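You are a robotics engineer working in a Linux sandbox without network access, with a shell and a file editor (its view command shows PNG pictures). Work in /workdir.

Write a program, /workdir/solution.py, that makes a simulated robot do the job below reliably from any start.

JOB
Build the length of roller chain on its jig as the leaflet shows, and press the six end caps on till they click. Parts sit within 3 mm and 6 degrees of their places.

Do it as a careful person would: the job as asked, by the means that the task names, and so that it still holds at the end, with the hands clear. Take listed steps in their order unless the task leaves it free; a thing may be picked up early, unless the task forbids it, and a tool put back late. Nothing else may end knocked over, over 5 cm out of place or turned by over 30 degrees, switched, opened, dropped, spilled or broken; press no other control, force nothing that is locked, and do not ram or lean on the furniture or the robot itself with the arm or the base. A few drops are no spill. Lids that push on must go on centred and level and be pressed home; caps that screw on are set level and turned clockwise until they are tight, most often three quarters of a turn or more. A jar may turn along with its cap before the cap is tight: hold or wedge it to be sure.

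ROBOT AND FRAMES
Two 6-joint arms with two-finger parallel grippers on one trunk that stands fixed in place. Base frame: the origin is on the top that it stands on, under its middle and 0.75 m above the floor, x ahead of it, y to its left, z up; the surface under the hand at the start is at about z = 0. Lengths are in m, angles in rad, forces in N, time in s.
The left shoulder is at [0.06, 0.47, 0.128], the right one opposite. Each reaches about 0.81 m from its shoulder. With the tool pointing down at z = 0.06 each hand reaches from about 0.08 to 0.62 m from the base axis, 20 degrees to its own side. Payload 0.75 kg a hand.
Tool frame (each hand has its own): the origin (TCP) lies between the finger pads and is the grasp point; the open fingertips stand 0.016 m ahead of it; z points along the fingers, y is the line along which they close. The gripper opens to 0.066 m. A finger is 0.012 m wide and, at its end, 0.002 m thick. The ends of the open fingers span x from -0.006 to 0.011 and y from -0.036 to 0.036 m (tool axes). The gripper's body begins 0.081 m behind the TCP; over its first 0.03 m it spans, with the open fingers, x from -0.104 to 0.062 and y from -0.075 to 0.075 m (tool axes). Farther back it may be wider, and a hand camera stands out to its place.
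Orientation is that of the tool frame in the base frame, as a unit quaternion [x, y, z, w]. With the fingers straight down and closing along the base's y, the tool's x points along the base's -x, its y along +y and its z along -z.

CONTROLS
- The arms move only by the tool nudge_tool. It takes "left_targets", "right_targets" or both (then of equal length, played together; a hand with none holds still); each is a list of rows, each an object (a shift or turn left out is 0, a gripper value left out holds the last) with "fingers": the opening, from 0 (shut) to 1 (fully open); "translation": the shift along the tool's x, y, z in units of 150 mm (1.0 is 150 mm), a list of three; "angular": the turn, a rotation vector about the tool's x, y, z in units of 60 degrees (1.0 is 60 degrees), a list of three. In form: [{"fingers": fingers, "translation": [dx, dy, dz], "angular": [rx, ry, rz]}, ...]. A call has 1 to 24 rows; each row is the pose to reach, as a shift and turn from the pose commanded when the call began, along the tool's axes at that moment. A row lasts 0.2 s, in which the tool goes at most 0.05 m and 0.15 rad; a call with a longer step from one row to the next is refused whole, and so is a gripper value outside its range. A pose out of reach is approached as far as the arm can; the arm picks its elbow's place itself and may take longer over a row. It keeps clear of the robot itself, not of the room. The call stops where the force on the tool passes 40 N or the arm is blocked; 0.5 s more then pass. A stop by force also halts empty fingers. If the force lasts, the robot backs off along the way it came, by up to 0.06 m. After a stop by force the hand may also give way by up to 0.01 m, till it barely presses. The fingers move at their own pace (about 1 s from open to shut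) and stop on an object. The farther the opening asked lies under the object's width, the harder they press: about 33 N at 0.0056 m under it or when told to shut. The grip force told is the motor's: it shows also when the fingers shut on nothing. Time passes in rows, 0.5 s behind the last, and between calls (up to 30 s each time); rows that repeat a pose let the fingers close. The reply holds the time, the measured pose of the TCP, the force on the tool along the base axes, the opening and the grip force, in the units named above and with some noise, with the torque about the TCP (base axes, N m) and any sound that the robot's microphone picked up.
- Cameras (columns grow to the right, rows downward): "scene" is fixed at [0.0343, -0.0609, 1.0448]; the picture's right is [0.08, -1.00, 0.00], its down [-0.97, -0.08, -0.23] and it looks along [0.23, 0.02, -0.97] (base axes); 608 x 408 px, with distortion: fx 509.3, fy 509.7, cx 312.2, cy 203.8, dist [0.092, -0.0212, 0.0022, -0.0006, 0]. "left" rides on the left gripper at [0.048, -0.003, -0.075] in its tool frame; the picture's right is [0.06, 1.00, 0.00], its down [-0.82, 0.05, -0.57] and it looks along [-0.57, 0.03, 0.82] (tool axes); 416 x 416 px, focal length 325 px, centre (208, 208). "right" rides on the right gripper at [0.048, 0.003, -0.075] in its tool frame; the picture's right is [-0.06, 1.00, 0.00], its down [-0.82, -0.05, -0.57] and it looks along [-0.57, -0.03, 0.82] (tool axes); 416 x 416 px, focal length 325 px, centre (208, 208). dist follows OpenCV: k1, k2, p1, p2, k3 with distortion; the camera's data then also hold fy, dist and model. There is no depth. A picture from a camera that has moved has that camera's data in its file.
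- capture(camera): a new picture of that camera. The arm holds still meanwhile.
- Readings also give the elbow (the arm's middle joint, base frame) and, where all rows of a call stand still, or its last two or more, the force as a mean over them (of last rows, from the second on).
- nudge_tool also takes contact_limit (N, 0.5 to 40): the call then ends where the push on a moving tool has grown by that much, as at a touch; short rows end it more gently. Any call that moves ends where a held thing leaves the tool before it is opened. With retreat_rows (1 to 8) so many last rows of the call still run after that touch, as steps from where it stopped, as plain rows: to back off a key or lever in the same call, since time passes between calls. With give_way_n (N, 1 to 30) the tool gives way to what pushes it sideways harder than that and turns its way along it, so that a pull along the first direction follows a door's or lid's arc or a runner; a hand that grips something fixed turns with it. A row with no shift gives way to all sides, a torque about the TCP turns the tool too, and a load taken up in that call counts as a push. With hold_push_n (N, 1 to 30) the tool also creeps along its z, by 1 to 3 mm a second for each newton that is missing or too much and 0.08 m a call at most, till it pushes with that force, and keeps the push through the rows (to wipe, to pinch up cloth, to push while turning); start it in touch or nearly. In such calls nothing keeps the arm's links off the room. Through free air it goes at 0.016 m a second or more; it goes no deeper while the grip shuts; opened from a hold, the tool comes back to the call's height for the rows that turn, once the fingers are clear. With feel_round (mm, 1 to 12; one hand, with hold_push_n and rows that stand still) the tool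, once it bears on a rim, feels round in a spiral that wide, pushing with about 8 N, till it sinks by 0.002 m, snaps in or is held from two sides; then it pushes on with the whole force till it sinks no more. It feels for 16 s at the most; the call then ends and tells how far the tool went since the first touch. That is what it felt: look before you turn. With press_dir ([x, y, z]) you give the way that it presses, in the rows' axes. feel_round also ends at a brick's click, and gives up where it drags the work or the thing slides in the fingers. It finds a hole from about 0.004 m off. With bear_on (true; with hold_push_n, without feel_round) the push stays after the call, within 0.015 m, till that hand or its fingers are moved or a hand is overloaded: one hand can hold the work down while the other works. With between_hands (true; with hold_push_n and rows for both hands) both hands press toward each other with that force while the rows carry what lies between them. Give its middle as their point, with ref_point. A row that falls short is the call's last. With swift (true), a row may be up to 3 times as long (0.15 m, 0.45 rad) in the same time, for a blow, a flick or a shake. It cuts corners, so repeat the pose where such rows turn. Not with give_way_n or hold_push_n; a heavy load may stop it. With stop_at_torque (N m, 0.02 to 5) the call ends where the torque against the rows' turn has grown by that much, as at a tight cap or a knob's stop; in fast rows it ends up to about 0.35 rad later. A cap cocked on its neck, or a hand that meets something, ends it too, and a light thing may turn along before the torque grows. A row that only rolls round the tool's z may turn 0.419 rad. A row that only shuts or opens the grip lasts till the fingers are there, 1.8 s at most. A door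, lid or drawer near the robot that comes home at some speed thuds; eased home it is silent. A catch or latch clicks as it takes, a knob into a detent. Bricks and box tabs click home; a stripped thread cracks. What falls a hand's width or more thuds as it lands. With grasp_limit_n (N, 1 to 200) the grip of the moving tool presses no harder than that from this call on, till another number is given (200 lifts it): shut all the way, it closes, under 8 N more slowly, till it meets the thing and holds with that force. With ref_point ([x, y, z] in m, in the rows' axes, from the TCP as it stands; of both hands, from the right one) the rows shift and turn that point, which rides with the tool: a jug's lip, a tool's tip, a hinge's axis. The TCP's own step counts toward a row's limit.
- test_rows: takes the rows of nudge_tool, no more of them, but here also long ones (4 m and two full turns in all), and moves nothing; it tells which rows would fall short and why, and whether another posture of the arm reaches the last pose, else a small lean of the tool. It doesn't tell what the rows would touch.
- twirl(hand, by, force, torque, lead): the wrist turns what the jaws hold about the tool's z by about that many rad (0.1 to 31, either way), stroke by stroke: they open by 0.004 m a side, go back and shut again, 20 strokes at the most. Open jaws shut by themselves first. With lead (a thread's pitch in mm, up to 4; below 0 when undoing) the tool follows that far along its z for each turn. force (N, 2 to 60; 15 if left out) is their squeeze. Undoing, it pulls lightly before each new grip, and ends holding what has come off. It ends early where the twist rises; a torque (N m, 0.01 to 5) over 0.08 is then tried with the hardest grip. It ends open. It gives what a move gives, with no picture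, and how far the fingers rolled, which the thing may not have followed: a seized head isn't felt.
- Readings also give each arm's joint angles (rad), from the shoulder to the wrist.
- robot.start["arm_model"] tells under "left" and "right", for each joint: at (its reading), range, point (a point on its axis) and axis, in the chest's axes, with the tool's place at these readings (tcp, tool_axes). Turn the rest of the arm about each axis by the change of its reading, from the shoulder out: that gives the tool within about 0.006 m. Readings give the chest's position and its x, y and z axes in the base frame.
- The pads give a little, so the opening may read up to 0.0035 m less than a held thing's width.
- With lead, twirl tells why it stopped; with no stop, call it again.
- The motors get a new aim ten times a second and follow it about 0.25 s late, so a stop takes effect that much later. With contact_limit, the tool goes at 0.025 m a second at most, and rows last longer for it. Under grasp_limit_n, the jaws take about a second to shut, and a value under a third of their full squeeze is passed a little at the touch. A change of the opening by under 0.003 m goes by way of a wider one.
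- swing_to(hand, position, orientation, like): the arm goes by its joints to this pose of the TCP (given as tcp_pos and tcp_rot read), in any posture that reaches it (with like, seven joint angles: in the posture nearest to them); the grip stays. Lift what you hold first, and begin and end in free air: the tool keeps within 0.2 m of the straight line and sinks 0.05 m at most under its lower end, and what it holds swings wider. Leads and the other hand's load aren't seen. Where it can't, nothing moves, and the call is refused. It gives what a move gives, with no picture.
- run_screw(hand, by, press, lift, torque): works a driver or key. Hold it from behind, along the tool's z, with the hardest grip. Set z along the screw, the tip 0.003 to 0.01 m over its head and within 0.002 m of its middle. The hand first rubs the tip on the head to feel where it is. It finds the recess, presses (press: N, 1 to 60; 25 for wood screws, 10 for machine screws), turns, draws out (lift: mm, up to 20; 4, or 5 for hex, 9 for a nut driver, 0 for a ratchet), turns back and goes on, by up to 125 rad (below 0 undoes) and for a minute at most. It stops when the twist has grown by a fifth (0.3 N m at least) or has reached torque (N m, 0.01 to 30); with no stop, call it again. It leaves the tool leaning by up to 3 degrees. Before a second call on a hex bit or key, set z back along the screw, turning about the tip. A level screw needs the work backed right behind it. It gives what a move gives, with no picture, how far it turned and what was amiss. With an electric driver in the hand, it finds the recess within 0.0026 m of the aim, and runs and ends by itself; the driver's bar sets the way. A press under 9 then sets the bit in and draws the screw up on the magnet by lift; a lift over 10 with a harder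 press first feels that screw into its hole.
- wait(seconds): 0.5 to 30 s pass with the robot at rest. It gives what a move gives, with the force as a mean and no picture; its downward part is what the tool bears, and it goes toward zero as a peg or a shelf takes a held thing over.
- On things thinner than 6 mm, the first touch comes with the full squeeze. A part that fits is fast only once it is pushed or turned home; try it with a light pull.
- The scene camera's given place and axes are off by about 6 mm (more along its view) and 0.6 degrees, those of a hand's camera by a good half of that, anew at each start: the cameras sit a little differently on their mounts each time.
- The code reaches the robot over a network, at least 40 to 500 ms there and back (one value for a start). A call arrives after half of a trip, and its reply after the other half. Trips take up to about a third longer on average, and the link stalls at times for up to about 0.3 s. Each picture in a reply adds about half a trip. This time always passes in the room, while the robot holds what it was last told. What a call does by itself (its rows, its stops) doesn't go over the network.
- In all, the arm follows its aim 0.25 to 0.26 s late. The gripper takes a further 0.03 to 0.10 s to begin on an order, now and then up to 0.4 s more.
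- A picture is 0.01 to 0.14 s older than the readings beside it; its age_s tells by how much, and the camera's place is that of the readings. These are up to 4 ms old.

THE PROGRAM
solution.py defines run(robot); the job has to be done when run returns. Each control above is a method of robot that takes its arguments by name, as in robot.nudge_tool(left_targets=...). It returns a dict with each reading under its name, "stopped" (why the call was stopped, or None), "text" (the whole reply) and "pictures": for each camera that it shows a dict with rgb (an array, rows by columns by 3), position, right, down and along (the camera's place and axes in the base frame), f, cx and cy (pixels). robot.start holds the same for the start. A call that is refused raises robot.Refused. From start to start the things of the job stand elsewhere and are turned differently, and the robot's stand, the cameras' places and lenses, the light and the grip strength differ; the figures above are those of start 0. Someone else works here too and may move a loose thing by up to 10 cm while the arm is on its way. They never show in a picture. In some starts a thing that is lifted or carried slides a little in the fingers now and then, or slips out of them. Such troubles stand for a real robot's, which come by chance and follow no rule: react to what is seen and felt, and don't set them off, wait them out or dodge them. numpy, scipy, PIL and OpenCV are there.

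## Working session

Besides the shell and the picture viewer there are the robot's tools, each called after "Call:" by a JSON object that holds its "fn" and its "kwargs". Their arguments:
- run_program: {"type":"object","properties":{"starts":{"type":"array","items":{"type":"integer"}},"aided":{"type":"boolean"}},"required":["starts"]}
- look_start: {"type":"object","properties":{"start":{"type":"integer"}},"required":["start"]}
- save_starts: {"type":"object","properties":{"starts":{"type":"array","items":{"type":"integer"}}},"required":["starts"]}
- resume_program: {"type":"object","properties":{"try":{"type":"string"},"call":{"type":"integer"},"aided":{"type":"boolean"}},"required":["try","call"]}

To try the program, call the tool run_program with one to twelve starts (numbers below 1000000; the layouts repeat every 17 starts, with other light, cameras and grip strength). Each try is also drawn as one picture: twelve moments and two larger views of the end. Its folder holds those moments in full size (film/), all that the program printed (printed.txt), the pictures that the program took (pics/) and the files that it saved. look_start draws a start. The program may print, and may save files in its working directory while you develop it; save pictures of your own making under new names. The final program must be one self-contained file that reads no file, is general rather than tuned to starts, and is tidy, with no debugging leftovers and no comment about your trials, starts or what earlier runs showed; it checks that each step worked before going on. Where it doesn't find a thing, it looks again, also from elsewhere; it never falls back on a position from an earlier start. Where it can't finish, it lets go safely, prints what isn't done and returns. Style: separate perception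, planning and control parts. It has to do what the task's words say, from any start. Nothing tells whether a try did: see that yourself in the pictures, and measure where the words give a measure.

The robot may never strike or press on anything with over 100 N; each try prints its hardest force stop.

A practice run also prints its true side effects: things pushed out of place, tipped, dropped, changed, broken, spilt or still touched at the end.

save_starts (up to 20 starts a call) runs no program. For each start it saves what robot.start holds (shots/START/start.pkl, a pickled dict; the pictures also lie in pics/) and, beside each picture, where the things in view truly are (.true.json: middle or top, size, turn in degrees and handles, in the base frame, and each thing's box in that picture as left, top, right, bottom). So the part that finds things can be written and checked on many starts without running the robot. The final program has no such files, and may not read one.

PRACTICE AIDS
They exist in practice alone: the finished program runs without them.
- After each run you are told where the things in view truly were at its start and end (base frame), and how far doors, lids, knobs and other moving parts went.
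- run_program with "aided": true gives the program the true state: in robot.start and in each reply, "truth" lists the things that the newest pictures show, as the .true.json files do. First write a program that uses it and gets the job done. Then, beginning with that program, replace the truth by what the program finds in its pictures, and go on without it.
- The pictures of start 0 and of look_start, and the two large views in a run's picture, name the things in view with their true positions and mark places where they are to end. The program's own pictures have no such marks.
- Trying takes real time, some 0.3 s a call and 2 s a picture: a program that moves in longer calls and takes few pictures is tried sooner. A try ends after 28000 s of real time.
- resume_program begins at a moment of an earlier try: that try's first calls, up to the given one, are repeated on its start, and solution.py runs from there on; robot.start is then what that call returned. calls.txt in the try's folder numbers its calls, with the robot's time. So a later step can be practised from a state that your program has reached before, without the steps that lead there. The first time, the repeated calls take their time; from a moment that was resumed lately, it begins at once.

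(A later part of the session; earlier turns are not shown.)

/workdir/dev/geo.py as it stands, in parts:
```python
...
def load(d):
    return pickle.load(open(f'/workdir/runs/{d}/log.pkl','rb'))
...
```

```bash
cd /workdir; cat dev/e4.py dev/e4run.py dev/geo.py dev/mont.py dev/study.py
```

```text
import pickle
CAL = dict(left=[2.9,-0.5,-1.3,1.4,0.5,0.7, -0.8,1.4,5.4,10.7,7.5,-3.5, 5.3,1.3,2.3,2.5,-5.5,0.1],
           right=[-2.7,1.3,0,0.5,-1.6,0.5, 10.6,-12.5,-2.5,-49.7,25.4,16.5, 2.3,1.9,1.2,-4.4,13.0,0.9])
class Rig:
    def __init__(self, robot):
        self.robot = robot
        self.arms = {s: Arm(self, Kinematics(s, [0.06, y, 0.128])) for s, y in zip(SIDES, (0.47, -0.47))}
        self.log = [('start', {}, robot.start)]
        self.truth = robot.start.get('truth')
        for a in self.arms.values():
            a.read(robot.start); a.kin.errors = np.array(CAL[a.side]) * MM
    def call(self, name, **kw):
        rep = getattr(self.robot, name)(**kw)
        self.log.append((name, kw, rep))
        if 'left_tcp_pos' in rep:
            for a in self.arms.values(): a.read(rep)
        if rep.get('truth'): self.truth = rep['truth']
        extra = [l for l in rep['text'].split('\n') if not l.startswith(('left', 'right', 'chest', 'time', 'taken'))]
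        if extra or rep['stopped']: print('   >>', len(self.log) - 1, rep['stopped'], extra, {k: v for k, v in rep.items() if not k.startswith(('left', 'right', 'chest', 'time', 'taken', 'text', 'truth', 'pict', 'stopped', 'arm_m'))})
        return rep
    def snap(self, c): return self.call('capture', camera=c)
    def save(self): pickle.dump(self.log, open('log.pkl', 'wb'))
np.set_printoptions(suppress=True, linewidth=200, precision=2)
def run(robot):
    rig = Rig(robot); rng = np.random.default_rng(0)
    rig.arms['right'].line(pose([0.3, -0.35, 0.25], hand_turn(0, 0)))
    for s, p in [('left', [0.26, 0.1, 0.2]), ('right', [0.26, -0.05, 0.2])]:
        a = rig.arms[s]
        T = pose(p, hand_turn(0, 0.7))
        a.line(T, 0.03)
        for k in range(7):
            G = shifted(T, rng.normal(0, 0.004, 3)); e = []
            for i in range(5):
                a.line(G, 0.006); e.append(round(float(norm(a.miss(G))) * 1000, 2))
            rig.call('wait', seconds=2)
            print(e, a.miss(G) * 1000, a.slack * 1000)
        for step, n in [(0.002, 6), (0.01, 3)]:
            a.settle(T); e = []
            for i in range(n):
                G = shifted(T, [0, 0, -step * (i + 1)]); a.line(G, 0.003); e.append(np.round(a.miss(G) * 1000, 1).tolist())
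            print(e)
        a.line(shifted(T, [0, -0.3 * a.kin.sign, 0.05]), 0.03)
    rig.save()
import pickle, numpy as np, cv2
from scipy.spatial.transform import Rotation as Rot
def camR(p): 
    R=np.array([p['right'],p['down'],p['along']],float).T
    u,_,vt=np.linalg.svd(R); return u@vt
def proj(p,X,R=None,t=None):
    R=camR(p) if R is None else R; t=np.array(p['position']) if t is None else t
    c=(np.atleast_2d(X)-t)@R
    x=c[:,:2]/c[:,2:]
    if 'dist' in p and p['dist'] is not None:
        k1,k2,p1,p2,k3=p['dist'][:5]; r2=(x**2).sum(1); a,b=x.T
        g=1+k1*r2+k2*r2**2+k3*r2**3
        x=np.c_[a*g+2*p1*a*b+p2*(r2+2*a*a), b*g+p1*(r2+2*b*b)+2*p2*a*b]
    return x*[p['f'],p.get('fy',p['f'])]+[p['cx'],p['cy']]
def load(d):
    return pickle.load(open(f'/workdir/runs/{d}/log.pkl','rb'))
def shots(d):
    """(camera, picture, last readings, previous readings, truth) for each capture."""
    L=load(d); out=[]; last=L[0][2]; prev=last
    for n,kw,r in L:
        if n=='capture': out.append((kw['camera'],r['pictures'][kw['camera']],last,prev,r.get('truth')))
        elif 'left_tcp_pos' in r: prev=last; last=r
    return out
def tile(ims,cols,out='/tmp/a.png'):
    h,w=ims[0].shape[:2]; rows=(len(ims)+cols-1)//cols
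    W=np.zeros((rows*h,cols*w,3),np.uint8)
    for i,m in enumerate(ims): W[i//cols*h:i//cols*h+m.shape[0],i%cols*w:i%cols*w+m.shape[1]]=m if m.ndim==3 else m[...,None]
    cv2.imwrite(out,W[...,::-1])
import sys, glob, os
from PIL import Image, ImageDraw
def mont(files, out, cols=4, size=416, rot=True):
    rows=(len(files)+cols-1)//cols
    W=Image.new('RGB',(size*cols,size*rows))
    for i,f in enumerate(files):
        im=Image.open(f).convert('RGB')
        if im.size[0]==im.size[1]:
            if rot: im=im.rotate(180)
            im=im.resize((size,size),Image.LANCZOS)
        else: im=im.resize((size,int(size*im.size[1]/im.size[0])),Image.LANCZOS)
        ImageDraw.Draw(im).text((3,3),os.path.basename(f)[:-4],fill=(255,0,0))
        W.paste(im,((i%cols)*size,(i//cols)*size))
    W.save(out)
if __name__=='__main__':
    d=sys.argv[1]; a=int(sys.argv[2]); b=int(sys.argv[3]); cols=int(sys.argv[4]) if len(sys.argv)>4 else 4
    size=int(sys.argv[5]) if len(sys.argv)>5 else 416
    fs=sorted(glob.glob(d+'/pics/*.png'),key=lambda f:int(os.path.basename(f).split('_')[0]))
    print(len(fs))
    mont(fs[a:b],'/tmp/a.png',cols,size)
import sys; sys.path.insert(0,'/workdir/dev')
exec(open('/workdir/src/a_geometry.py').read()); exec(open('/workdir/src/b_shape.py').read())
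from geo import shots, tile, camR, pickle
import base
np.set_printoptions(suppress=True,linewidth=200,precision=2)
MIX=np.array([[1/3,1/3,1/3],[0.9,0,-0.9],[-0.5,1,-0.5]],np.float32)
class V:
    def __init__(s,p,mask=None):
        s.rgb=p['rgb']; s.T0=pose(p['position'],camR(p)); s.T=s.T0.copy(); s.f=p['f']; s.c=np.array([p['cx'],p['cy']])-0.5
        s.im=cv2.GaussianBlur(s.rgb.astype(np.float32)@MIX.T,(0,0),0.6)
        s.mask=np.zeros(s.rgb.shape[:2],bool) if mask is None else mask
    def project(s,X,T=None):
        c=carry(inverse(s.T if T is None else T),X); return c[:,:2]/np.maximum(c[:,2:],1e-3)*s.f+s.c,c
    def sample(s,uv):
        u=uv.reshape(len(uv),-1,2).astype(np.float32)
        return cv2.remap(s.im,u[...,0],u[...,1],cv2.INTER_LINEAR,borderMode=cv2.BORDER_REPLICATE).reshape(uv.shape[:-1]+(3,))
    def visible(s,shape,T,others):
        eye=carry(inverse(T),s.T[:3,3]); P,Tg,hole,w,ids=shape.edges(eye)
        X=carry(T,P); uv,c=s.project(X)
        ok=(c[:,2]>0.02)&(uv.min(1)>3)&(uv.max(1)<412)
        ok[ok]=~s.mask[uv[ok,1].astype(int),uv[ok,0].astype(int)]
        ok[ok]=~shape.hides(P[ok]+hole[ok,None]*UP*0.002*np.sign(eye[2]-P[ok,2:]),eye,-0.0001)
        for sh,To in others:
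            if sh is not shape or To is not T: ok[ok]=~sh.hides(carry(inverse(To),X[ok]),carry(inverse(To),s.T[:3,3]),-0.0001)
        uv2,_=s.project(carry(T,P+Tg*1e-4)); t=unit(uv2-uv)
        n=np.c_[t[:,1],-t[:,0]]
        # holes: let the normal point out of the hole
        uv3,_=s.project(carry(T,P+np.cross(Tg,UP)*1e-4)); n*=np.where(((uv3-uv)*n).sum(1)<0,-1,1)[:,None]
        return P[ok],uv[ok],n[ok],hole[ok],w[ok],ids[ok]
    def strength(s,uv,n,hole,off):
        t=np.c_[-n[:,1],n[:,0]]
        g=uv[:,None,None]+n[:,None,None]*off[None,:,None,None]+t[:,None,None]*np.array([-0.8,0,0.8])[None,None,:,None]
        a=s.sample(g+0.6*n[:,None,None]).mean(2); b=s.sample(g-0.6*n[:,None,None]).mean(2)
        d=a-b; m=norm(d)
        m=np.where(hole[:,None],np.maximum(d[...,0],0),m)
        return m
    def match(s,uv,n,hole,rng):
        off=np.arange(-rng,rng+0.01,0.5)
        m=s.strength(uv,n,hole,off)
        peak=np.zeros_like(m,bool); peak[:,1:-1]=(m[:,1:-1]>=m[:,:-2])&(m[:,1:-1]>m[:,2:])
        sc=np.where(peak,np.sqrt(m)*np.exp(-0.5*(off/(0.7*rng))**2),0)
        k=np.clip(sc.argmax(1),1,len(off)-2); i=np.arange(len(k))
        a,b,c=m[i,k-1],m[i,k],m[i,k+1]
        d=off[k]+0.5*np.clip(0.5*(a-c)/np.minimum(a-2*b+c,-1e-6),-0.5,0.5)
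        return d,np.where(sc.max(1)>0,np.clip((b-3)/8,0,1),0)
    def jac(s,X,n):
        uv,c=s.project(X); z=c[:,2]
        g=np.c_[n*s.f/z[:,None],-(n*c[:,:2]).sum(1)*s.f/z**2]
        return np.c_[-g,np.cross(g,c)],g@s.T[:3,:3].T   # camera twist; world shift of the point
def draw(v,bodies,k=1,box=None):
    im=cv2.resize(v.rgb,None,fx=k,fy=k,interpolation=cv2.INTER_CUBIC)
    for sh,T in bodies:
        for u in v.visible(sh,T,bodies)[1]: cv2.circle(im,tuple(np.round(((u+0.5)*k-0.5)*16).astype(int)),10 if k<2 else 16,(0,255,0),-1,cv2.LINE_AA,4)
    return im[::-1,::-1]
```

View /workdir/start0/pics/000_scene.png

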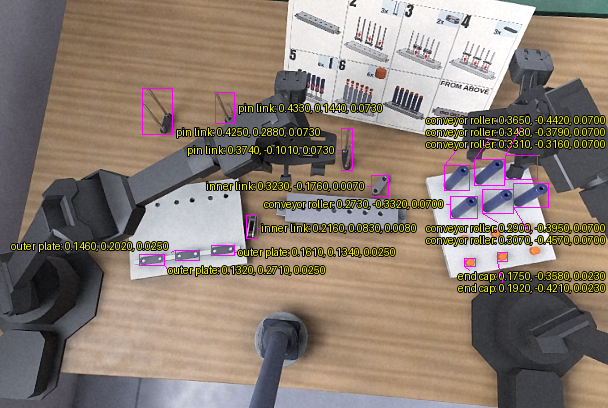

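```bash
cd /workdir; python3 dev/mont.py runs/003_start3 0 12 4 400; cat shots/10/pics/*scene*.true.json | head -c 4000; ls shots/10 shots/10/pics
```

```text
27
{"time_s": 0.0, "things": [{"name": "pin link", "centre": [0.38, 0.145, 0.073], "size": [0.048, 0.016, 0.145], "yaw": -80.0, "tilt": 0, "foot_top_z": [0.0, 0.145], "box": [266, 128, 291, 161]}, {"name": "outer plate", "centre": [0.206, 0.423, 0.025], "size": [0.047, 0.016, 0.002], "yaw": -92.0, "tilt": 0, "foot_top_z": [0.024, 0.026], "box": [110, 214, 135, 226]}, {"name": "pin link", "centre": [0.357, 0.01, 0.073], "size": [0.048, 0.016, 0.145], "yaw": 84.0, "tilt": 0, "foot_top_z": [0.0, 0.145], "box": [331, 148, 358, 181]}, {"name": "outer plate", "centre": [0.203, 0.353, 0.025], "size": [0.047, 0.016, 0.002], "yaw": -92.0, "tilt": 0, "foot_top_z": [0.024, 0.026], "box": [145, 220, 171, 231]}, {"name": "pin link", "centre": [0.397, 0.409, 0.073], "size": [0.048, 0.016, 0.145], "yaw": -178.0, "tilt": 0, "foot_top_z": [0.0, 0.145], "box": [128, 94, 149, 123]}, {"name": "outer plate", "centre": [0.2, 0.283, 0.025], "size": [0.047, 0.016, 0.002], "yaw": -92.0, "tilt": 0, "foot_top_z": [0.024, 0.026], "box": [182, 226, 207, 238]}, {"name": "inner link", "centre": [0.115, 0.301, 0.007], "size": [0.047, 0.016, 0.014], "yaw": -21.0, "tilt": 0, "foot_top_z": [0.0, 0.014], "box": [168, 264, 188, 288]}, {"name": "inner link", "centre": [0.192, 0.026, 0.007], "size": [0.047, 0.016, 0.014], "yaw": 85.0, "tilt": 0, "foot_top_z": [0.0, 0.014], "box": [313, 248, 338, 261]}, {"name": "conveyor roller", "centre": [0.26, -0.17, 0.07], "size": [0.02, 0.02, 0.108], "yaw": -87.0, "tilt": 0, "foot_top_z": [0.016, 0.124], "box": [424, 214, 449, 238]}, {"name": "conveyor roller", "centre": [0.264, -0.234, 0.07], "size": [0.02, 0.02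, 0.108], "yaw": -87.0, "tilt": 0, "foot_top_z": [0.016, 0.124], "box": [457, 216, 487, 240]}, {"name": "conveyor roller", "centre": [0.267, -0.299, 0.07], "size": [0.02, 0.02, 0.108], "yaw": -87.0, "tilt": 0, "foot_top_z": [0.016, 0.124], "box": [491, 219, 525, 243]}, {"name": "conveyor roller", "centre": [0.32, -0.166, 0.07], "size": [0.02, 0.02, 0.108], "yaw": -87.0, "tilt": 0, "foot_top_z": [0.016, 0.124], "box": [424, 181, 448, 209]}, {"name": "conveyor roller", "centre": [0.323, -0.231, 0.07], "size": [0.02, 0.02, 0.108], "yaw": -87.0, "tilt": 0, "foot_top_z": [0.016, 0.124], "box": [457, 184, 485, 210]}, {"name": "conveyor roller", "centre": [0.327, -0.296, 0.07], "size": [0.02, 0.02, 0.108], "yaw": -87.0, "tilt": 0, "foot_top_z": [0.016, 0.124], "box": [490, 186, 523, 213]}, {"name": "end cap", "centre": [0.158, -0.176, 0.023], "size": [0.016, 0.016, 0.014], "yaw": -87.0, "tilt": 0, "foot_top_z": [0.016, 0.03], "box": [425, 280, 435, 290]}, {"name": "end cap", "centre": [0.162, -0.241, 0.023], "size": [0.016, 0.016, 0.014], "yaw": -87.0, "tilt": 0, "foot_top_z": [0.016, 0.03], "box": [459, 282, 470, 292]}]}shots/10:
pics
start.pkl

shots/10/pics:
000_left.json
000_left.png
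000_left.true.json
000_right.json
000_right.png
000_right.true.json
000_scene.json
000_scene.png
000_scene.true.json
```

View /tmp/a.png

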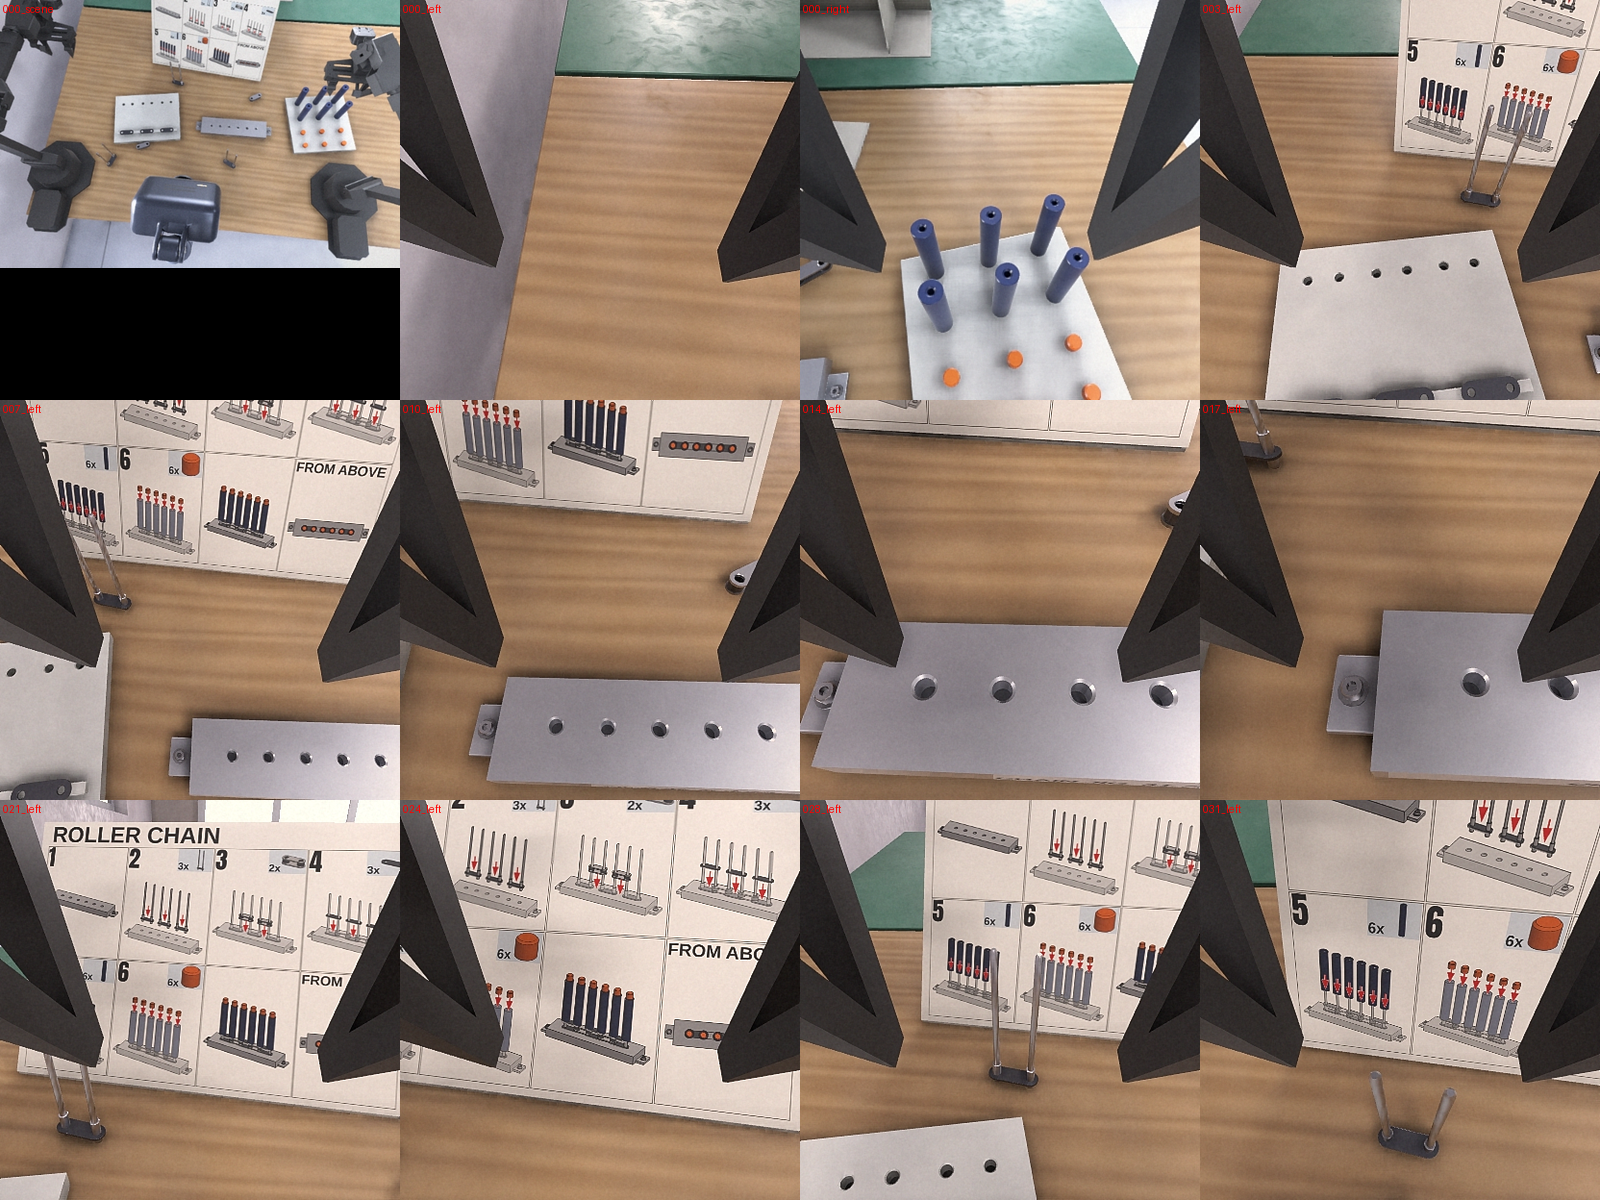

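```bash
cd /workdir; python3 dev/mont.py runs/003_start3 12 27 4 416; cat dev/study3.py dev/study4.py dev/base.py
```

```text
27
from study import *
D=dict(jl=230,jw=60,jh=21,jr=4.1,jc=1.0,pitch=31.7,jx=261.2,jy=49.4,ja=89.8,
       al=230,aw=180,ah=16,ax=263.7,ay=349.6,aa=87.35,ahy=-55,ahx=1,ar=4.2,
       bl=211,bw=210,bh=16,bx=243.6,by=-236,ba=93.2,rr=10,cr=8)
N=list(D); x=np.array([D[n] for n in N],float)
ROLL=[(260,-170),(263.5,-234.4),(267,-299),(319.5,-166),(323,-231),(327,-296)]
CAP=[(158,-176),(162,-241),(166,-305)]
def world(x):
    d=dict(zip(N,x*MM)); B=[]
    s=Shape(); s.add_block(0,0,d['jl'],d['jw'],0,d['jh'],(40,14))
    for i in range(6): s.add_arc((i-2.5)*d['pitch'],0,d['jh']-d['jc'],d['jr'],1,12,hole=True)
    B.append((s,pose([d['jx'],d['jy'],0],rot_z(d['ja']/MM*DEG))))
    s=Shape(); s.add_block(0,0,d['al'],d['aw'],0,d['ah'],(30,30))
    for i in range(3):
        for k in (-.5,.5): s.add_arc((i-1)*0.07+k*d['pitch']+d['ahx'],d['ahy'],d['ah']-d['jc'],d['ar'],1,10,hole=True)
    B.append((s,pose([d['ax'],d['ay'],0],rot_z(d['aa']/MM*DEG))))
    s=Shape(); s.add_block(0,0,d['bl'],d['bw'],0,d['bh'],(30,30))
    B.append((s,pose([d['bx'],d['by'],0],rot_z(d['ba']/MM*DEG))))
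    s=Shape()
    for a,b in ROLL: s.add_rod(a*MM,b*MM,d['rr'],0.016,0.124,10); s.add_arc(a*MM,b*MM,0.124,d['rr']-0.0003,1,8,weight=0.3)
    for a,b in CAP: s.add_rod(a*MM,b*MM,d['cr'],0.016,0.029,3)
    B.append((s,pose()))
    return B
views=[]
for run in ['005_start10','005_start27','005_start44']:
    S=shots(run)
    for c in ['left','right']:
        ims=np.array([p['rgb'].max(2) for cc,p,*_ in S if cc==c])
        m=np.median(ims,0)<85
        m=cv2.dilate(cv2.morphologyEx(m.astype(np.uint8),cv2.MORPH_CLOSE,np.ones((45,45))),np.ones((9,9)))>0
        for cc,p,r,rp,_ in S:
            if cc==c:
                v=V(p,m); v.run=run; v.side=c; v.r=r; v.rp=rp; views.append(v)

VS=pickle.load(open('/tmp/views.pkl','rb'))
for v,w in zip(views,VS): v.T=w['T']; v.fit=w['fit']
views=[v for v in views if v.fit>0.74]
# keep the matches, then fit models on them
B=world(x); Bs=[world(x+0.05*np.eye(len(x))[k]) for k in range(len(x))]; out=[]
for v in views:
    Js=[];Ks=[];r=[];W=[];bb=[];I=[]
    for b,(sh,T) in enumerate(B):
        P,uv,n,hole,w,ids=v.visible(sh,T,B)
        if len(P)==0: continue
        d,q=v.match(uv,n,hole,2); X=carry(T,P); J,gw=v.jac(X,n)
        K=np.zeros((len(P),len(x)))
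        for k in range(len(x)):
            s2,T2=Bs[k][b]
            if np.array_equal(s2.rims,sh.rims) and np.array_equal(T2,T) and np.array_equal(s2.rods,sh.rods): continue
            e=s2.edges(carry(inverse(T2),v.T[:3,3])); lut=np.full((2000,3),np.nan); lut[e[4]]=carry(T2,e[0])
            K[:,k]=np.nan_to_num(((lut[ids]-X)*gw).sum(1)/0.05)
        u=uv-v.c; I.append(np.c_[(u*n).sum(1),n,(u*n).sum(1)*(u**2).sum(1)/v.f**2])
        Js.append(J);Ks.append(K);r.append(d);W.append(w*q);bb.append(np.full(len(d),b))
    J,K,r,W,bb=map(np.concatenate,(Js,Ks,r,W,bb))
    out.append(dict(I=np.concatenate(I),run=v.run,side=v.side,T=v.T,T0=v.T0,J=J,K=K,res=r,W=W,b=bb,r={k:a for k,a in v.r.items() if k!='pictures'},rp={k:a for k,a in v.rp.items() if k!='pictures'}))
pickle.dump((N,x,out),open('/tmp/matches.pkl','wb'))
from study import *
N,x0,VS=pickle.load(open('/tmp/matches.pkl','rb'))
def screw(pt,ax,a): R=rotation(ax*a); return pose(pt-R@pt,R)
def prep(v):
    s=v['side']; q=base.joints(v['r'],s); p,R,pts,axs=base.fk(s,q,True)
    ms=[(0.8,(pts[1]+pts[2])/2,1),(0.7,(pts[2]+pts[3])/2,2),(1.0,pts[3]+0.09*R[:,2]-0.008*R[:,0],5)]
    v['tau']=np.array([sum(axs[j]@np.cross(c-pts[j],[0,0,-9.8*m]) for m,c,k in ms if k>=j) for j in range(6)])
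    v['q']=q; v['pts']=pts; v['axs']=axs; v['dq']=q-base.joints(v['rp'],s); v['R']=R
    J=np.vstack([np.cross(axs,p-pts).T,axs.T]); v['ft']=J.T@np.r_[v['r'][s+'_ft_force'],v['r'][s+'_wrist_torque']]
for v in VS: prep(v)
SIG=dict(f=[.02],cc=[3,3],k1=[.03],mount=[.003]*3+[.006]*3,off=[.02]*6,base=[.003]*3+[.006]*3,grav=[.005]*6,gain=[.01]*6,sin=[.01]*12,back=[.003]*6,ft=[.003]*6,length=[.003]*4,skew=[.005]*5,sin2=[.005]*12)
def model(v,th):
    g=lambda k,n: th.get(k,np.zeros(n))
    q=v['q']; d=g('off',6)+g('grav',6)*v['tau']+g('gain',6)*(q-[0,0,1.5,0,1.5,0])+g('sin',12)[:6]*np.sin(q)+g('sin',12)[6:]*np.cos(q)+g('back',6)*np.sign(v['dq'])+g('ft',6)*v['ft']+g('sin2',12)[:6]*np.sin(2*q)+g('sin2',12)[6:]*np.cos(2*q)
    S=pose(v['pts'][0]); T=S@from_twist(g('base',6))@inverse(S); P=v['pts']; A=v['axs']; L=g('length',4); K=g('skew',5)
    for j in range(6):
        T=T@screw(P[j],A[j],d[j])
        if j<5: T=T@screw(P[j+1],unit(np.cross(A[j],A[j+1])) if j!=1 else unit(P[2]-P[1]),K[j])
        if j==1: T=T@pose(unit(P[2]-P[1])*L[0]+A[1]*L[2])
        if j==2: T=T@pose(unit(P[3]-P[2])*L[1]+np.cross(A[2],unit(P[3]-P[2]))*L[3])
    return T@v['T0']@from_twist(g('mount',6))
def fit(keys,verbose=False):
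    groups=sorted({(v['run'],v['side']) for v in VS}); sig=np.concatenate([SIG[k] for k in keys]); n=len(sig); nx=len(N)
    def unpack(t):
        o={};i=0
        for k in keys: o[k]=t[i:i+len(SIG[k])]*SIG[k]; i+=len(SIG[k])
        return o
    z=np.zeros(nx+n*len(groups)); Ms={}
    for it in range(8):
        H=np.diag([1e7 if k in('ah','bh','cr','jc') else 1/25 for k in N]+[1.]*(n*len(groups))); g=-H@z; rs=[]; noise=[]
        for i,v in enumerate(VS):
            a=nx+n*groups.index((v['run'],v['side'])); t=z[a:a+n]; Ti=inverse(v['T']); e=to_twist(Ti@model(v,unpack(t)))
            if it in(0,3): Ms[i]=np.array([(to_twist(Ti@model(v,unpack(t+0.01*u)))-e)/0.01 for u in np.eye(n)]).T
            ii=lambda t: (lambda u: np.r_[u.get('f',[0]),u.get('cc',[0,0]),u.get('k1',[0])])(unpack(t)); II=v['I']@np.array([ii(u) for u in np.eye(n)]).T
            r=v['res']-v['J']@e-v['K']@z[:nx]-II@t; W=v['W']/(1+(v['res']/0.5)**2)**1.5/0.5**2
            A=np.c_[v['K'],v['J']@Ms[i]+II]; idx=np.r_[:nx,a:a+n]
            JW=v['J'].T*W; Ci=np.linalg.inv(JW@v['J']+np.diag(1/np.array([.0002]*3+[.0007]*3)**2)); C=JW@A
            H[np.ix_(idx,idx)]+=A.T@(A*W[:,None])-C.T@Ci@C; g[idx]+=A.T@(W*r)-C.T@Ci@JW@r
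            rs.append(r[(W>1)]); noise.append(Ci@JW@r)
        z+=np.linalg.solve(H,g)
    rs=np.concatenate(rs); noise=np.array(noise)
    print(keys,'px med %.3f rms %.3f'%(np.median(abs(rs)),rs.std()),'noise',noise.std(0)*1000)
    if verbose:
        print({k:round(float(a),2) for k,a in zip(N,x0+z[:nx])})
        for i,gp in enumerate(groups): print(gp,{k:np.round(a*1000,1).tolist() for k,a in unpack(z[nx+n*i:nx+n*i+n]).items()})

b=['mount','off','base','f']
fit(b,True)
for k in ['cc','k1','grav','length','skew','sin']: fit(b+[k],k in('k1',))
import pickle
import numpy as np
from scipy.spatial.transform import Rotation as Rot

def down(yaw=0.0, pitch=0.0):
    """Tool pointing down, turned by yaw about the vertical; pitch > 0 tips the fingers away from the camera's side."""
    return (Rot.from_euler('z', yaw) * Rot.from_euler('y', np.pi - pitch)).as_matrix()

class Dev:
    def __init__(self, robot):
        self.r = robot
        self.last = robot.start
        self.log = [('start', {}, robot.start)]
    def call(self, name, **kw):
        try:
            rep = getattr(self.r, name)(**kw)
        except self.r.Refused as e:
            print('refused', name, e)
            return None
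        self.log.append((name, kw, rep))
        if 'left_tcp_pos' in rep:
            self.last = rep
        return rep
    def pose(self, s):
        return np.array(self.last[s + '_tcp_pos']), Rot.from_quat(self.last[s + '_tcp_rot']).as_matrix()
    def move(self, s, p, R, fingers=None, step=0.03, astep=0.12, hold=1, **kw):
        while True:
            p0, R0 = self.pose(s)
            d = R0.T @ (np.array(p) - p0)
            a = Rot.from_matrix(R0.T @ R).as_rotvec()
            n = max(1, int(np.ceil(max(np.linalg.norm(d) / step, np.linalg.norm(a) / astep))))
            m = min(n, 24 - hold)
            rows = [dict(translation=list(d * (i + 1) / n / 0.15), angular=list(a * (i + 1) / n / (np.pi / 3))) for i in range(m)]
            rows += [dict(rows[-1]) for _ in range(hold)]
            if fingers is not None:
                for r in rows: r['fingers'] = fingers
            rep = self.call('nudge_tool', **{s + '_targets': rows}, **kw)
            if m == n or rep is None or rep['stopped']:
                return rep
    def err(self, s, p, R):
        p0, R0 = self.pose(s)
        return np.round((p0 - p) * 1000, 1), np.round(np.degrees(Rot.from_matrix(R0 @ R.T).as_rotvec()), 2)
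    def snap(self, cam):
        return self.call('capture', camera=cam)
    def save(self):
        pickle.dump(self.log, open('log.pkl', 'wb'))

SGN = dict(left=-1.0, right=1.0)
def Rz(a): c, s = np.cos(a), np.sin(a); return np.array([[c, -s, 0], [s, c, 0], [0, 0, 1.]])
def Ry(a): c, s = np.cos(a), np.sin(a); return np.array([[c, 0, s], [0, 1., 0], [-s, 0, c]])
def Rx(a): c, s = np.cos(a), np.sin(a); return np.array([[1., 0, 0], [0, c, -s], [0, s, c]])
def shoulder(s): return np.array([0.06, -0.47 * SGN[s], 0.128])
def fk(s, q, full=False):
    g = SGN[s]
    p = shoulder(s); R = Rz(g * q[0]); pts = [p, p]; axs = [np.array([0, 0, g]), R[:, 1]]
    R = R @ Ry(q[1]); p = p + R @ [0.0595, 0, 0.3]; pts.append(p); axs.append(R[:, 1])
    R = R @ Ry(q[2]); p = p + R[:, 2] * 0.3; pts.append(p); axs.append(g * R[:, 2])
    R = R @ Rz(g * q[3]); pts.append(p); axs.append(R[:, 1])
    R = R @ Ry(q[4]); pts.append(p); axs.append(g * R[:, 2])
    R = R @ Rz(g * q[5]); p = p + R[:, 2] * 0.2
    return (p, R, np.array(pts), np.array(axs)) if full else (p, R)
def ik(s, p, R):
    g = SGN[s]
    w = np.array(p) - 0.2 * R[:, 2] - shoulder(s)
    az = np.arctan2(w[1], w[0]); r = np.hypot(w[0], w[1]); D = np.linalg.norm(w)
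    a = np.hypot(0.0595, 0.3); off = np.arctan2(0.0595, 0.3)
    if D > 0.595 or D < 0.12: return None
    bend = np.arccos((D * D - a * a - 0.09) / (2 * a * 0.3))
    q2 = np.arctan2(r, w[2]) - np.arctan2(0.3 * np.sin(bend), a + 0.3 * np.cos(bend)) - off
    q4 = bend + off
    M = (Rz(az) @ Ry(q2 + q4)).T @ R
    q = np.array([g * az, q2, q4, g * np.arctan2(M[1, 2], M[0, 2]), np.arccos(np.clip(M[2, 2], -1, 1)), g * np.arctan2(M[2, 1], -M[2, 0])])
    lo = np.array([-3, -1.78, 0.1, -2.9, 0.15, -2.95]); hi = np.array([3, 1.19, 3.05, 2.9, 2.15, 2.95])
    return q if np.all((q > lo) & (q < hi)) else None
def joints(rep, s): return np.delete(np.array(rep[s + '_joint angles']), 2)
```

View /tmp/a.png

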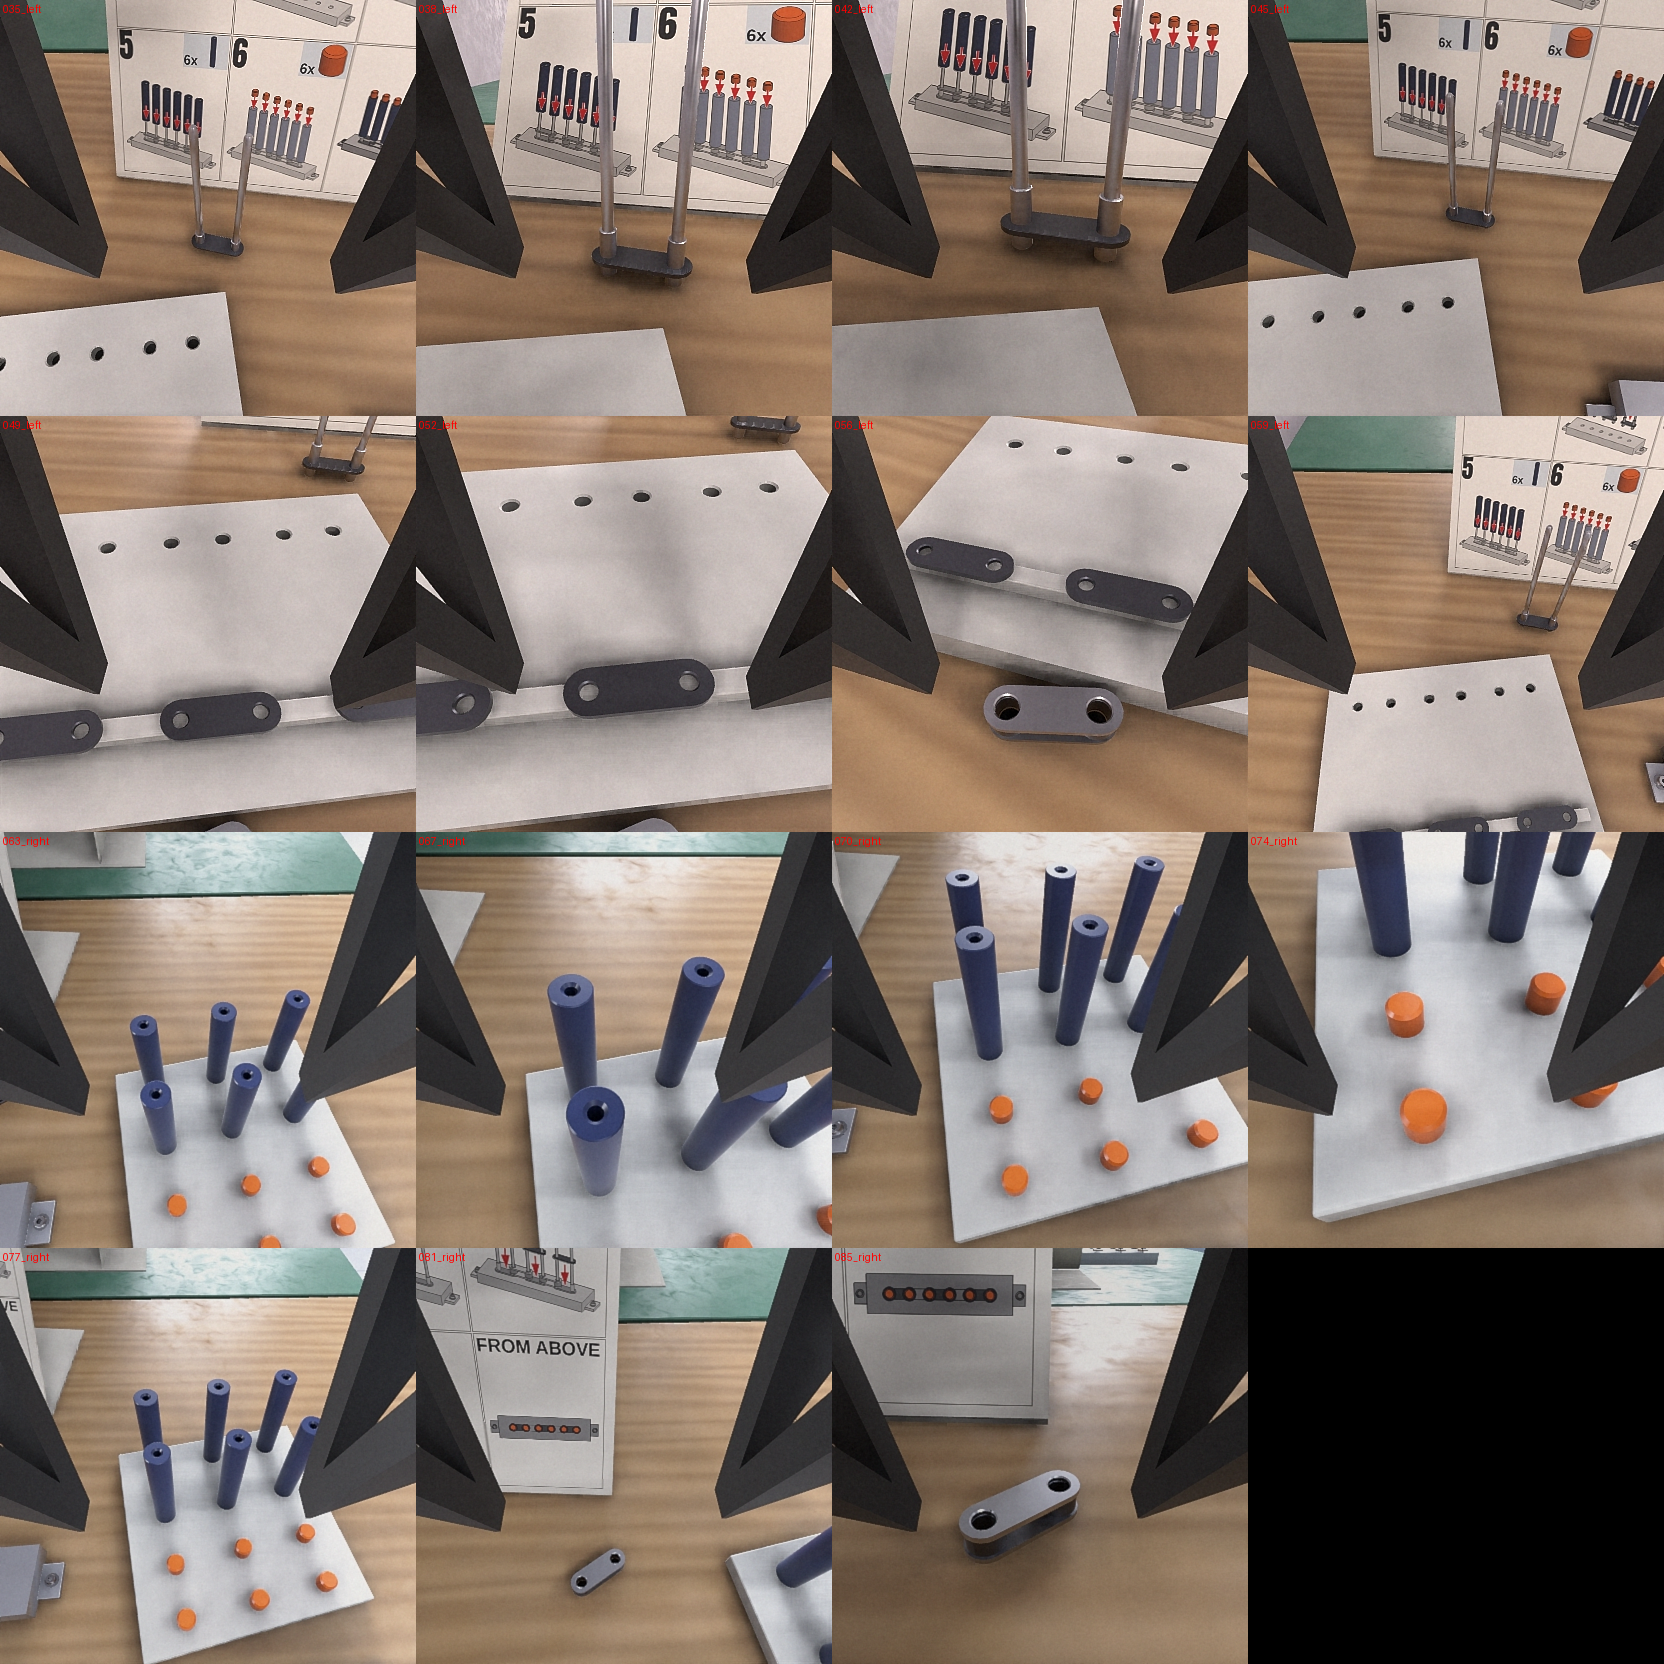

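```bash
cd /workdir; cat dev/e3.py; cat runs/007_start10/printed.txt | head -40; python3 - <<'E'
import sys; sys.path.insert(0,'dev')
from geo import *
L=load('007_start10')
print(L[3][2]['text'])
print(L[3][1])
E
```

```text
def run(robot):
    d = Dev(robot)
    d.move('left', [0.3, 0.3, 0.25], down())
    d.move('right', [0.3, -0.3, 0.25], down())
    for s in ['left', 'right']:
        g = SGN[s]
        d.move(s, [0.33, -0.05 * g + 0.02, 0.18], down(0, 0.7))
        for f in [1, 0.75, 0.5, 0.25, 0.0]:
            d.call('nudge_tool', **{s + '_targets': [dict(fingers=f)] * 4})
            d.snap(s)
        d.move(s, [0.3, -0.3 * g, 0.25], down(), fingers=0.5)
    # the right camera looks at the left hand
    d.move('right', [0.27, -0.12, 0.3], down(np.pi / 2, 0.95), fingers=1)
    for yaw in [0, -0.78, -1.57, -2.35, -3.14]:
        d.move('left', [0.27, 0.17, 0.22], down(yaw))
        d.snap('right')
    d.move('right', [0.27, -0.02, 0.24], down(np.pi / 2, 0.95), fingers=1)
    for yaw in [-3.14, -2.35, -1.57, -0.78, 0]:
        d.move('left', [0.27, 0.15, 0.19], down(yaw))
        d.snap('right')
    d.move('right', [0.3, -0.3, 0.25], down())
    s = 'left'
    R = down(0, 0.7)
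    p = np.array([0.26, 0.05, 0.2])
    d.move(s, p, R)
    def rel(v, n, hold, tag):
        p0, R0 = d.pose(s)
        t = R0.T @ np.array(v) / 1000 / 0.15
        rows = [dict(translation=list(t * (i + 1) / n)) for i in range(n)]
        rows += [dict(rows[-1])] * hold
        rep = d.call('nudge_tool', left_targets=rows)
        print(tag, v, n, np.round((d.pose(s)[0] - p0) * 1000, 1), rep['left_ft_force'], rep['time'])
    for k in range(3):
        p0 = d.pose(s)[0]; d.call('wait', seconds=1.0); print('wait', np.round((d.pose(s)[0] - p0) * 1000, 1), d.last['left_ft_force'])
    for ax in range(3):
        for sg in [1, -1]:
            for k in range(6):
                v = [0, 0, 0]; v[ax] = sg
                rel(v, 1, 0, 'small')
    for ax in range(3):
        for sg in [1, -1]:
            for k in range(2):
                v = [0, 0, 0]; v[ax] = sg * 8
                rel(v, 6, 0, 'slow')
    for k in range(3):
        p0 = d.pose(s)[0]; d.call('wait', seconds=1.0); print('wait', np.round((d.pose(s)[0] - p0) * 1000, 1), d.last['left_ft_force'])
    d.save()
[2.83, 1.27, 1.76, 1.81, 0.68] [ 0.2  -0.81  1.34] [ -3.21 -12.89  -7.64  -3.7   -4.43  -4.96]
[3.01, 3.58, 2.23, 0.5, 2.03] [-0.21  0.98 -1.89] [ -2.45 -13.18   3.83  -3.49  -2.23   2.6 ]
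[2.11, 1.15, 0.88, 1.5, 1.86] [-0.75 -0.96 -0.62] [ -4.52 -11.71  -3.58  -2.59  -2.75  -1.7 ]
[2.68, 1.97, 0.9, 1.19, 1.08] [ 0.21  1.15 -0.85] [ -1.35 -10.95   9.83   0.34  -5.2    3.24]
[1.28, 1.59, 0.7, 1.42, 0.29] [ 0.14 -0.8   1.04] [ -1.03 -12.76  -7.83  -2.83  -1.58   3.58]
[1.65, 1.72, 1.63, 2.93, 1.2] [ 0.22 -0.39  0.03] [  1.87 -14.96  -8.25  -2.19  -4.36   4.14]
[2.98, 1.46, 1.0, 1.27, 1.41] [-0.03  0.76 -0.91] [  3.56 -14.15   6.11  -5.2   -5.18   2.25]
[[-0.0, 0.5, -0.8], [0.0, -0.6, 0.2], [0.3, -0.4, -0.1], [0.4, 0.6, 0.5], [0.3, -0.2, 0.4], [0.1, 0.5, -0.3]]
[[0.1, 0.2, 0.7], [0.2, -0.5, 0.9], [-0.2, 0.0, 0.1]]
[8.23, 1.36, 0.66, 1.47, 0.56] [ 0.06 -0.91 -0.62] [ 3.78  9.4   9.82 -1.23 -1.74 -0.17]
[3.09, 2.61, 1.71, 2.14, 1.61] [1.25 0.26 0.81] [  5.2  -11.75   9.86  -2.43   2.19   2.54]
[1.81, 0.49, 0.21, 0.52, 1.82] [0.25 1.59 2.66] [  0.63 -12.17  -4.31   4.69  -2.34  -0.85]
[0.61, 1.05, 0.59, 2.14, 1.84] [0.35 0.23 2.69] [  2.81 -13.4   -0.64  -2.84  -3.99   2.03]
[0.65, 2.43, 1.12, 0.89, 0.96] [ 0.16 -0.42 -0.85] [  4.05 -12.9    5.28   1.17   3.38   3.88]
[2.3, 1.91, 0.85, 1.96, 0.97] [-0.43 -0.76  0.34] [ 0.4   6.18  9.96  2.4  -0.7   2.  ]
[1.56, 0.86, 2.54, 0.58, 1.13] [-0.16 -1.08  0.18] [-1.45  6.66  4.22  2.3  -0.43  3.62]
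[[0.1, 0.1, 1.4], [0.6, -0.4, 0.3], [0.6, -0.4, -0.9], [0.6, 0.7, 0.8], [-0.2, 0.7, -0.3], [0.1, 0.0, 0.4]]
[[0.2, -0.1, 0.8], [0.3, 0.3, 1.2], [0.4, -0.4, 1.2]]
time: 6.2
left_tcp_pos: [0.2559, 0.0964, 0.2012]
left_tcp_rot: [0.0, 0.938, -0.004, 0.348]
left_ft_force: [0.2, 0.3, -5.0]
left_wrist_torque: [-0.06, 0.03, 0.01]
left_opening: 0.066
left_gripper_force: 0.0
left_joint angles: [1.396, 0.089, 0.0, 1.714, -0.733, 1.274, 1.593]
left_elbow: [0.075, 0.385, 0.4219]
right_tcp_pos: [0.2961, -0.3439, 0.2478]
right_tcp_rot: [-0.004, 1.0, 0.029, 0.0]
right_ft_force: [5.1, 2.9, 1.7]
right_wrist_torque: [0.01, -0.19, -0.04]
right_opening: 0.066
right_gripper_force: 0.0
right_joint angles: [0.452, -0.318, 0.0, 1.836, 0.054, 1.599, 0.447]
right_elbow: [0.0268, -0.4859, 0.432]
left joints allow a turn about the tool's z of: [4.538, -1.396]
chest position: [-0.0, -0.0, 0.1281]
chest axes: [[1.0, 0.0, 0.0], [0.0, 1.0, 0.0], [0.0, 0.0, 1.0]]
{'left_targets': [{'translation': [-0.07148912755867635, -0.013824141008975388, -0.06465412343309127], 'angular': [0.021730723148625276, -0.0023802370954773464, -0.021534794629379742]}, {'translation': [-0.07148912755867635, -0.013824141008975388, -0.06465412343309127], 'angular': [0.021730723148625276, -0.0023802370954773464, -0.021534794629379742]}]}
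```

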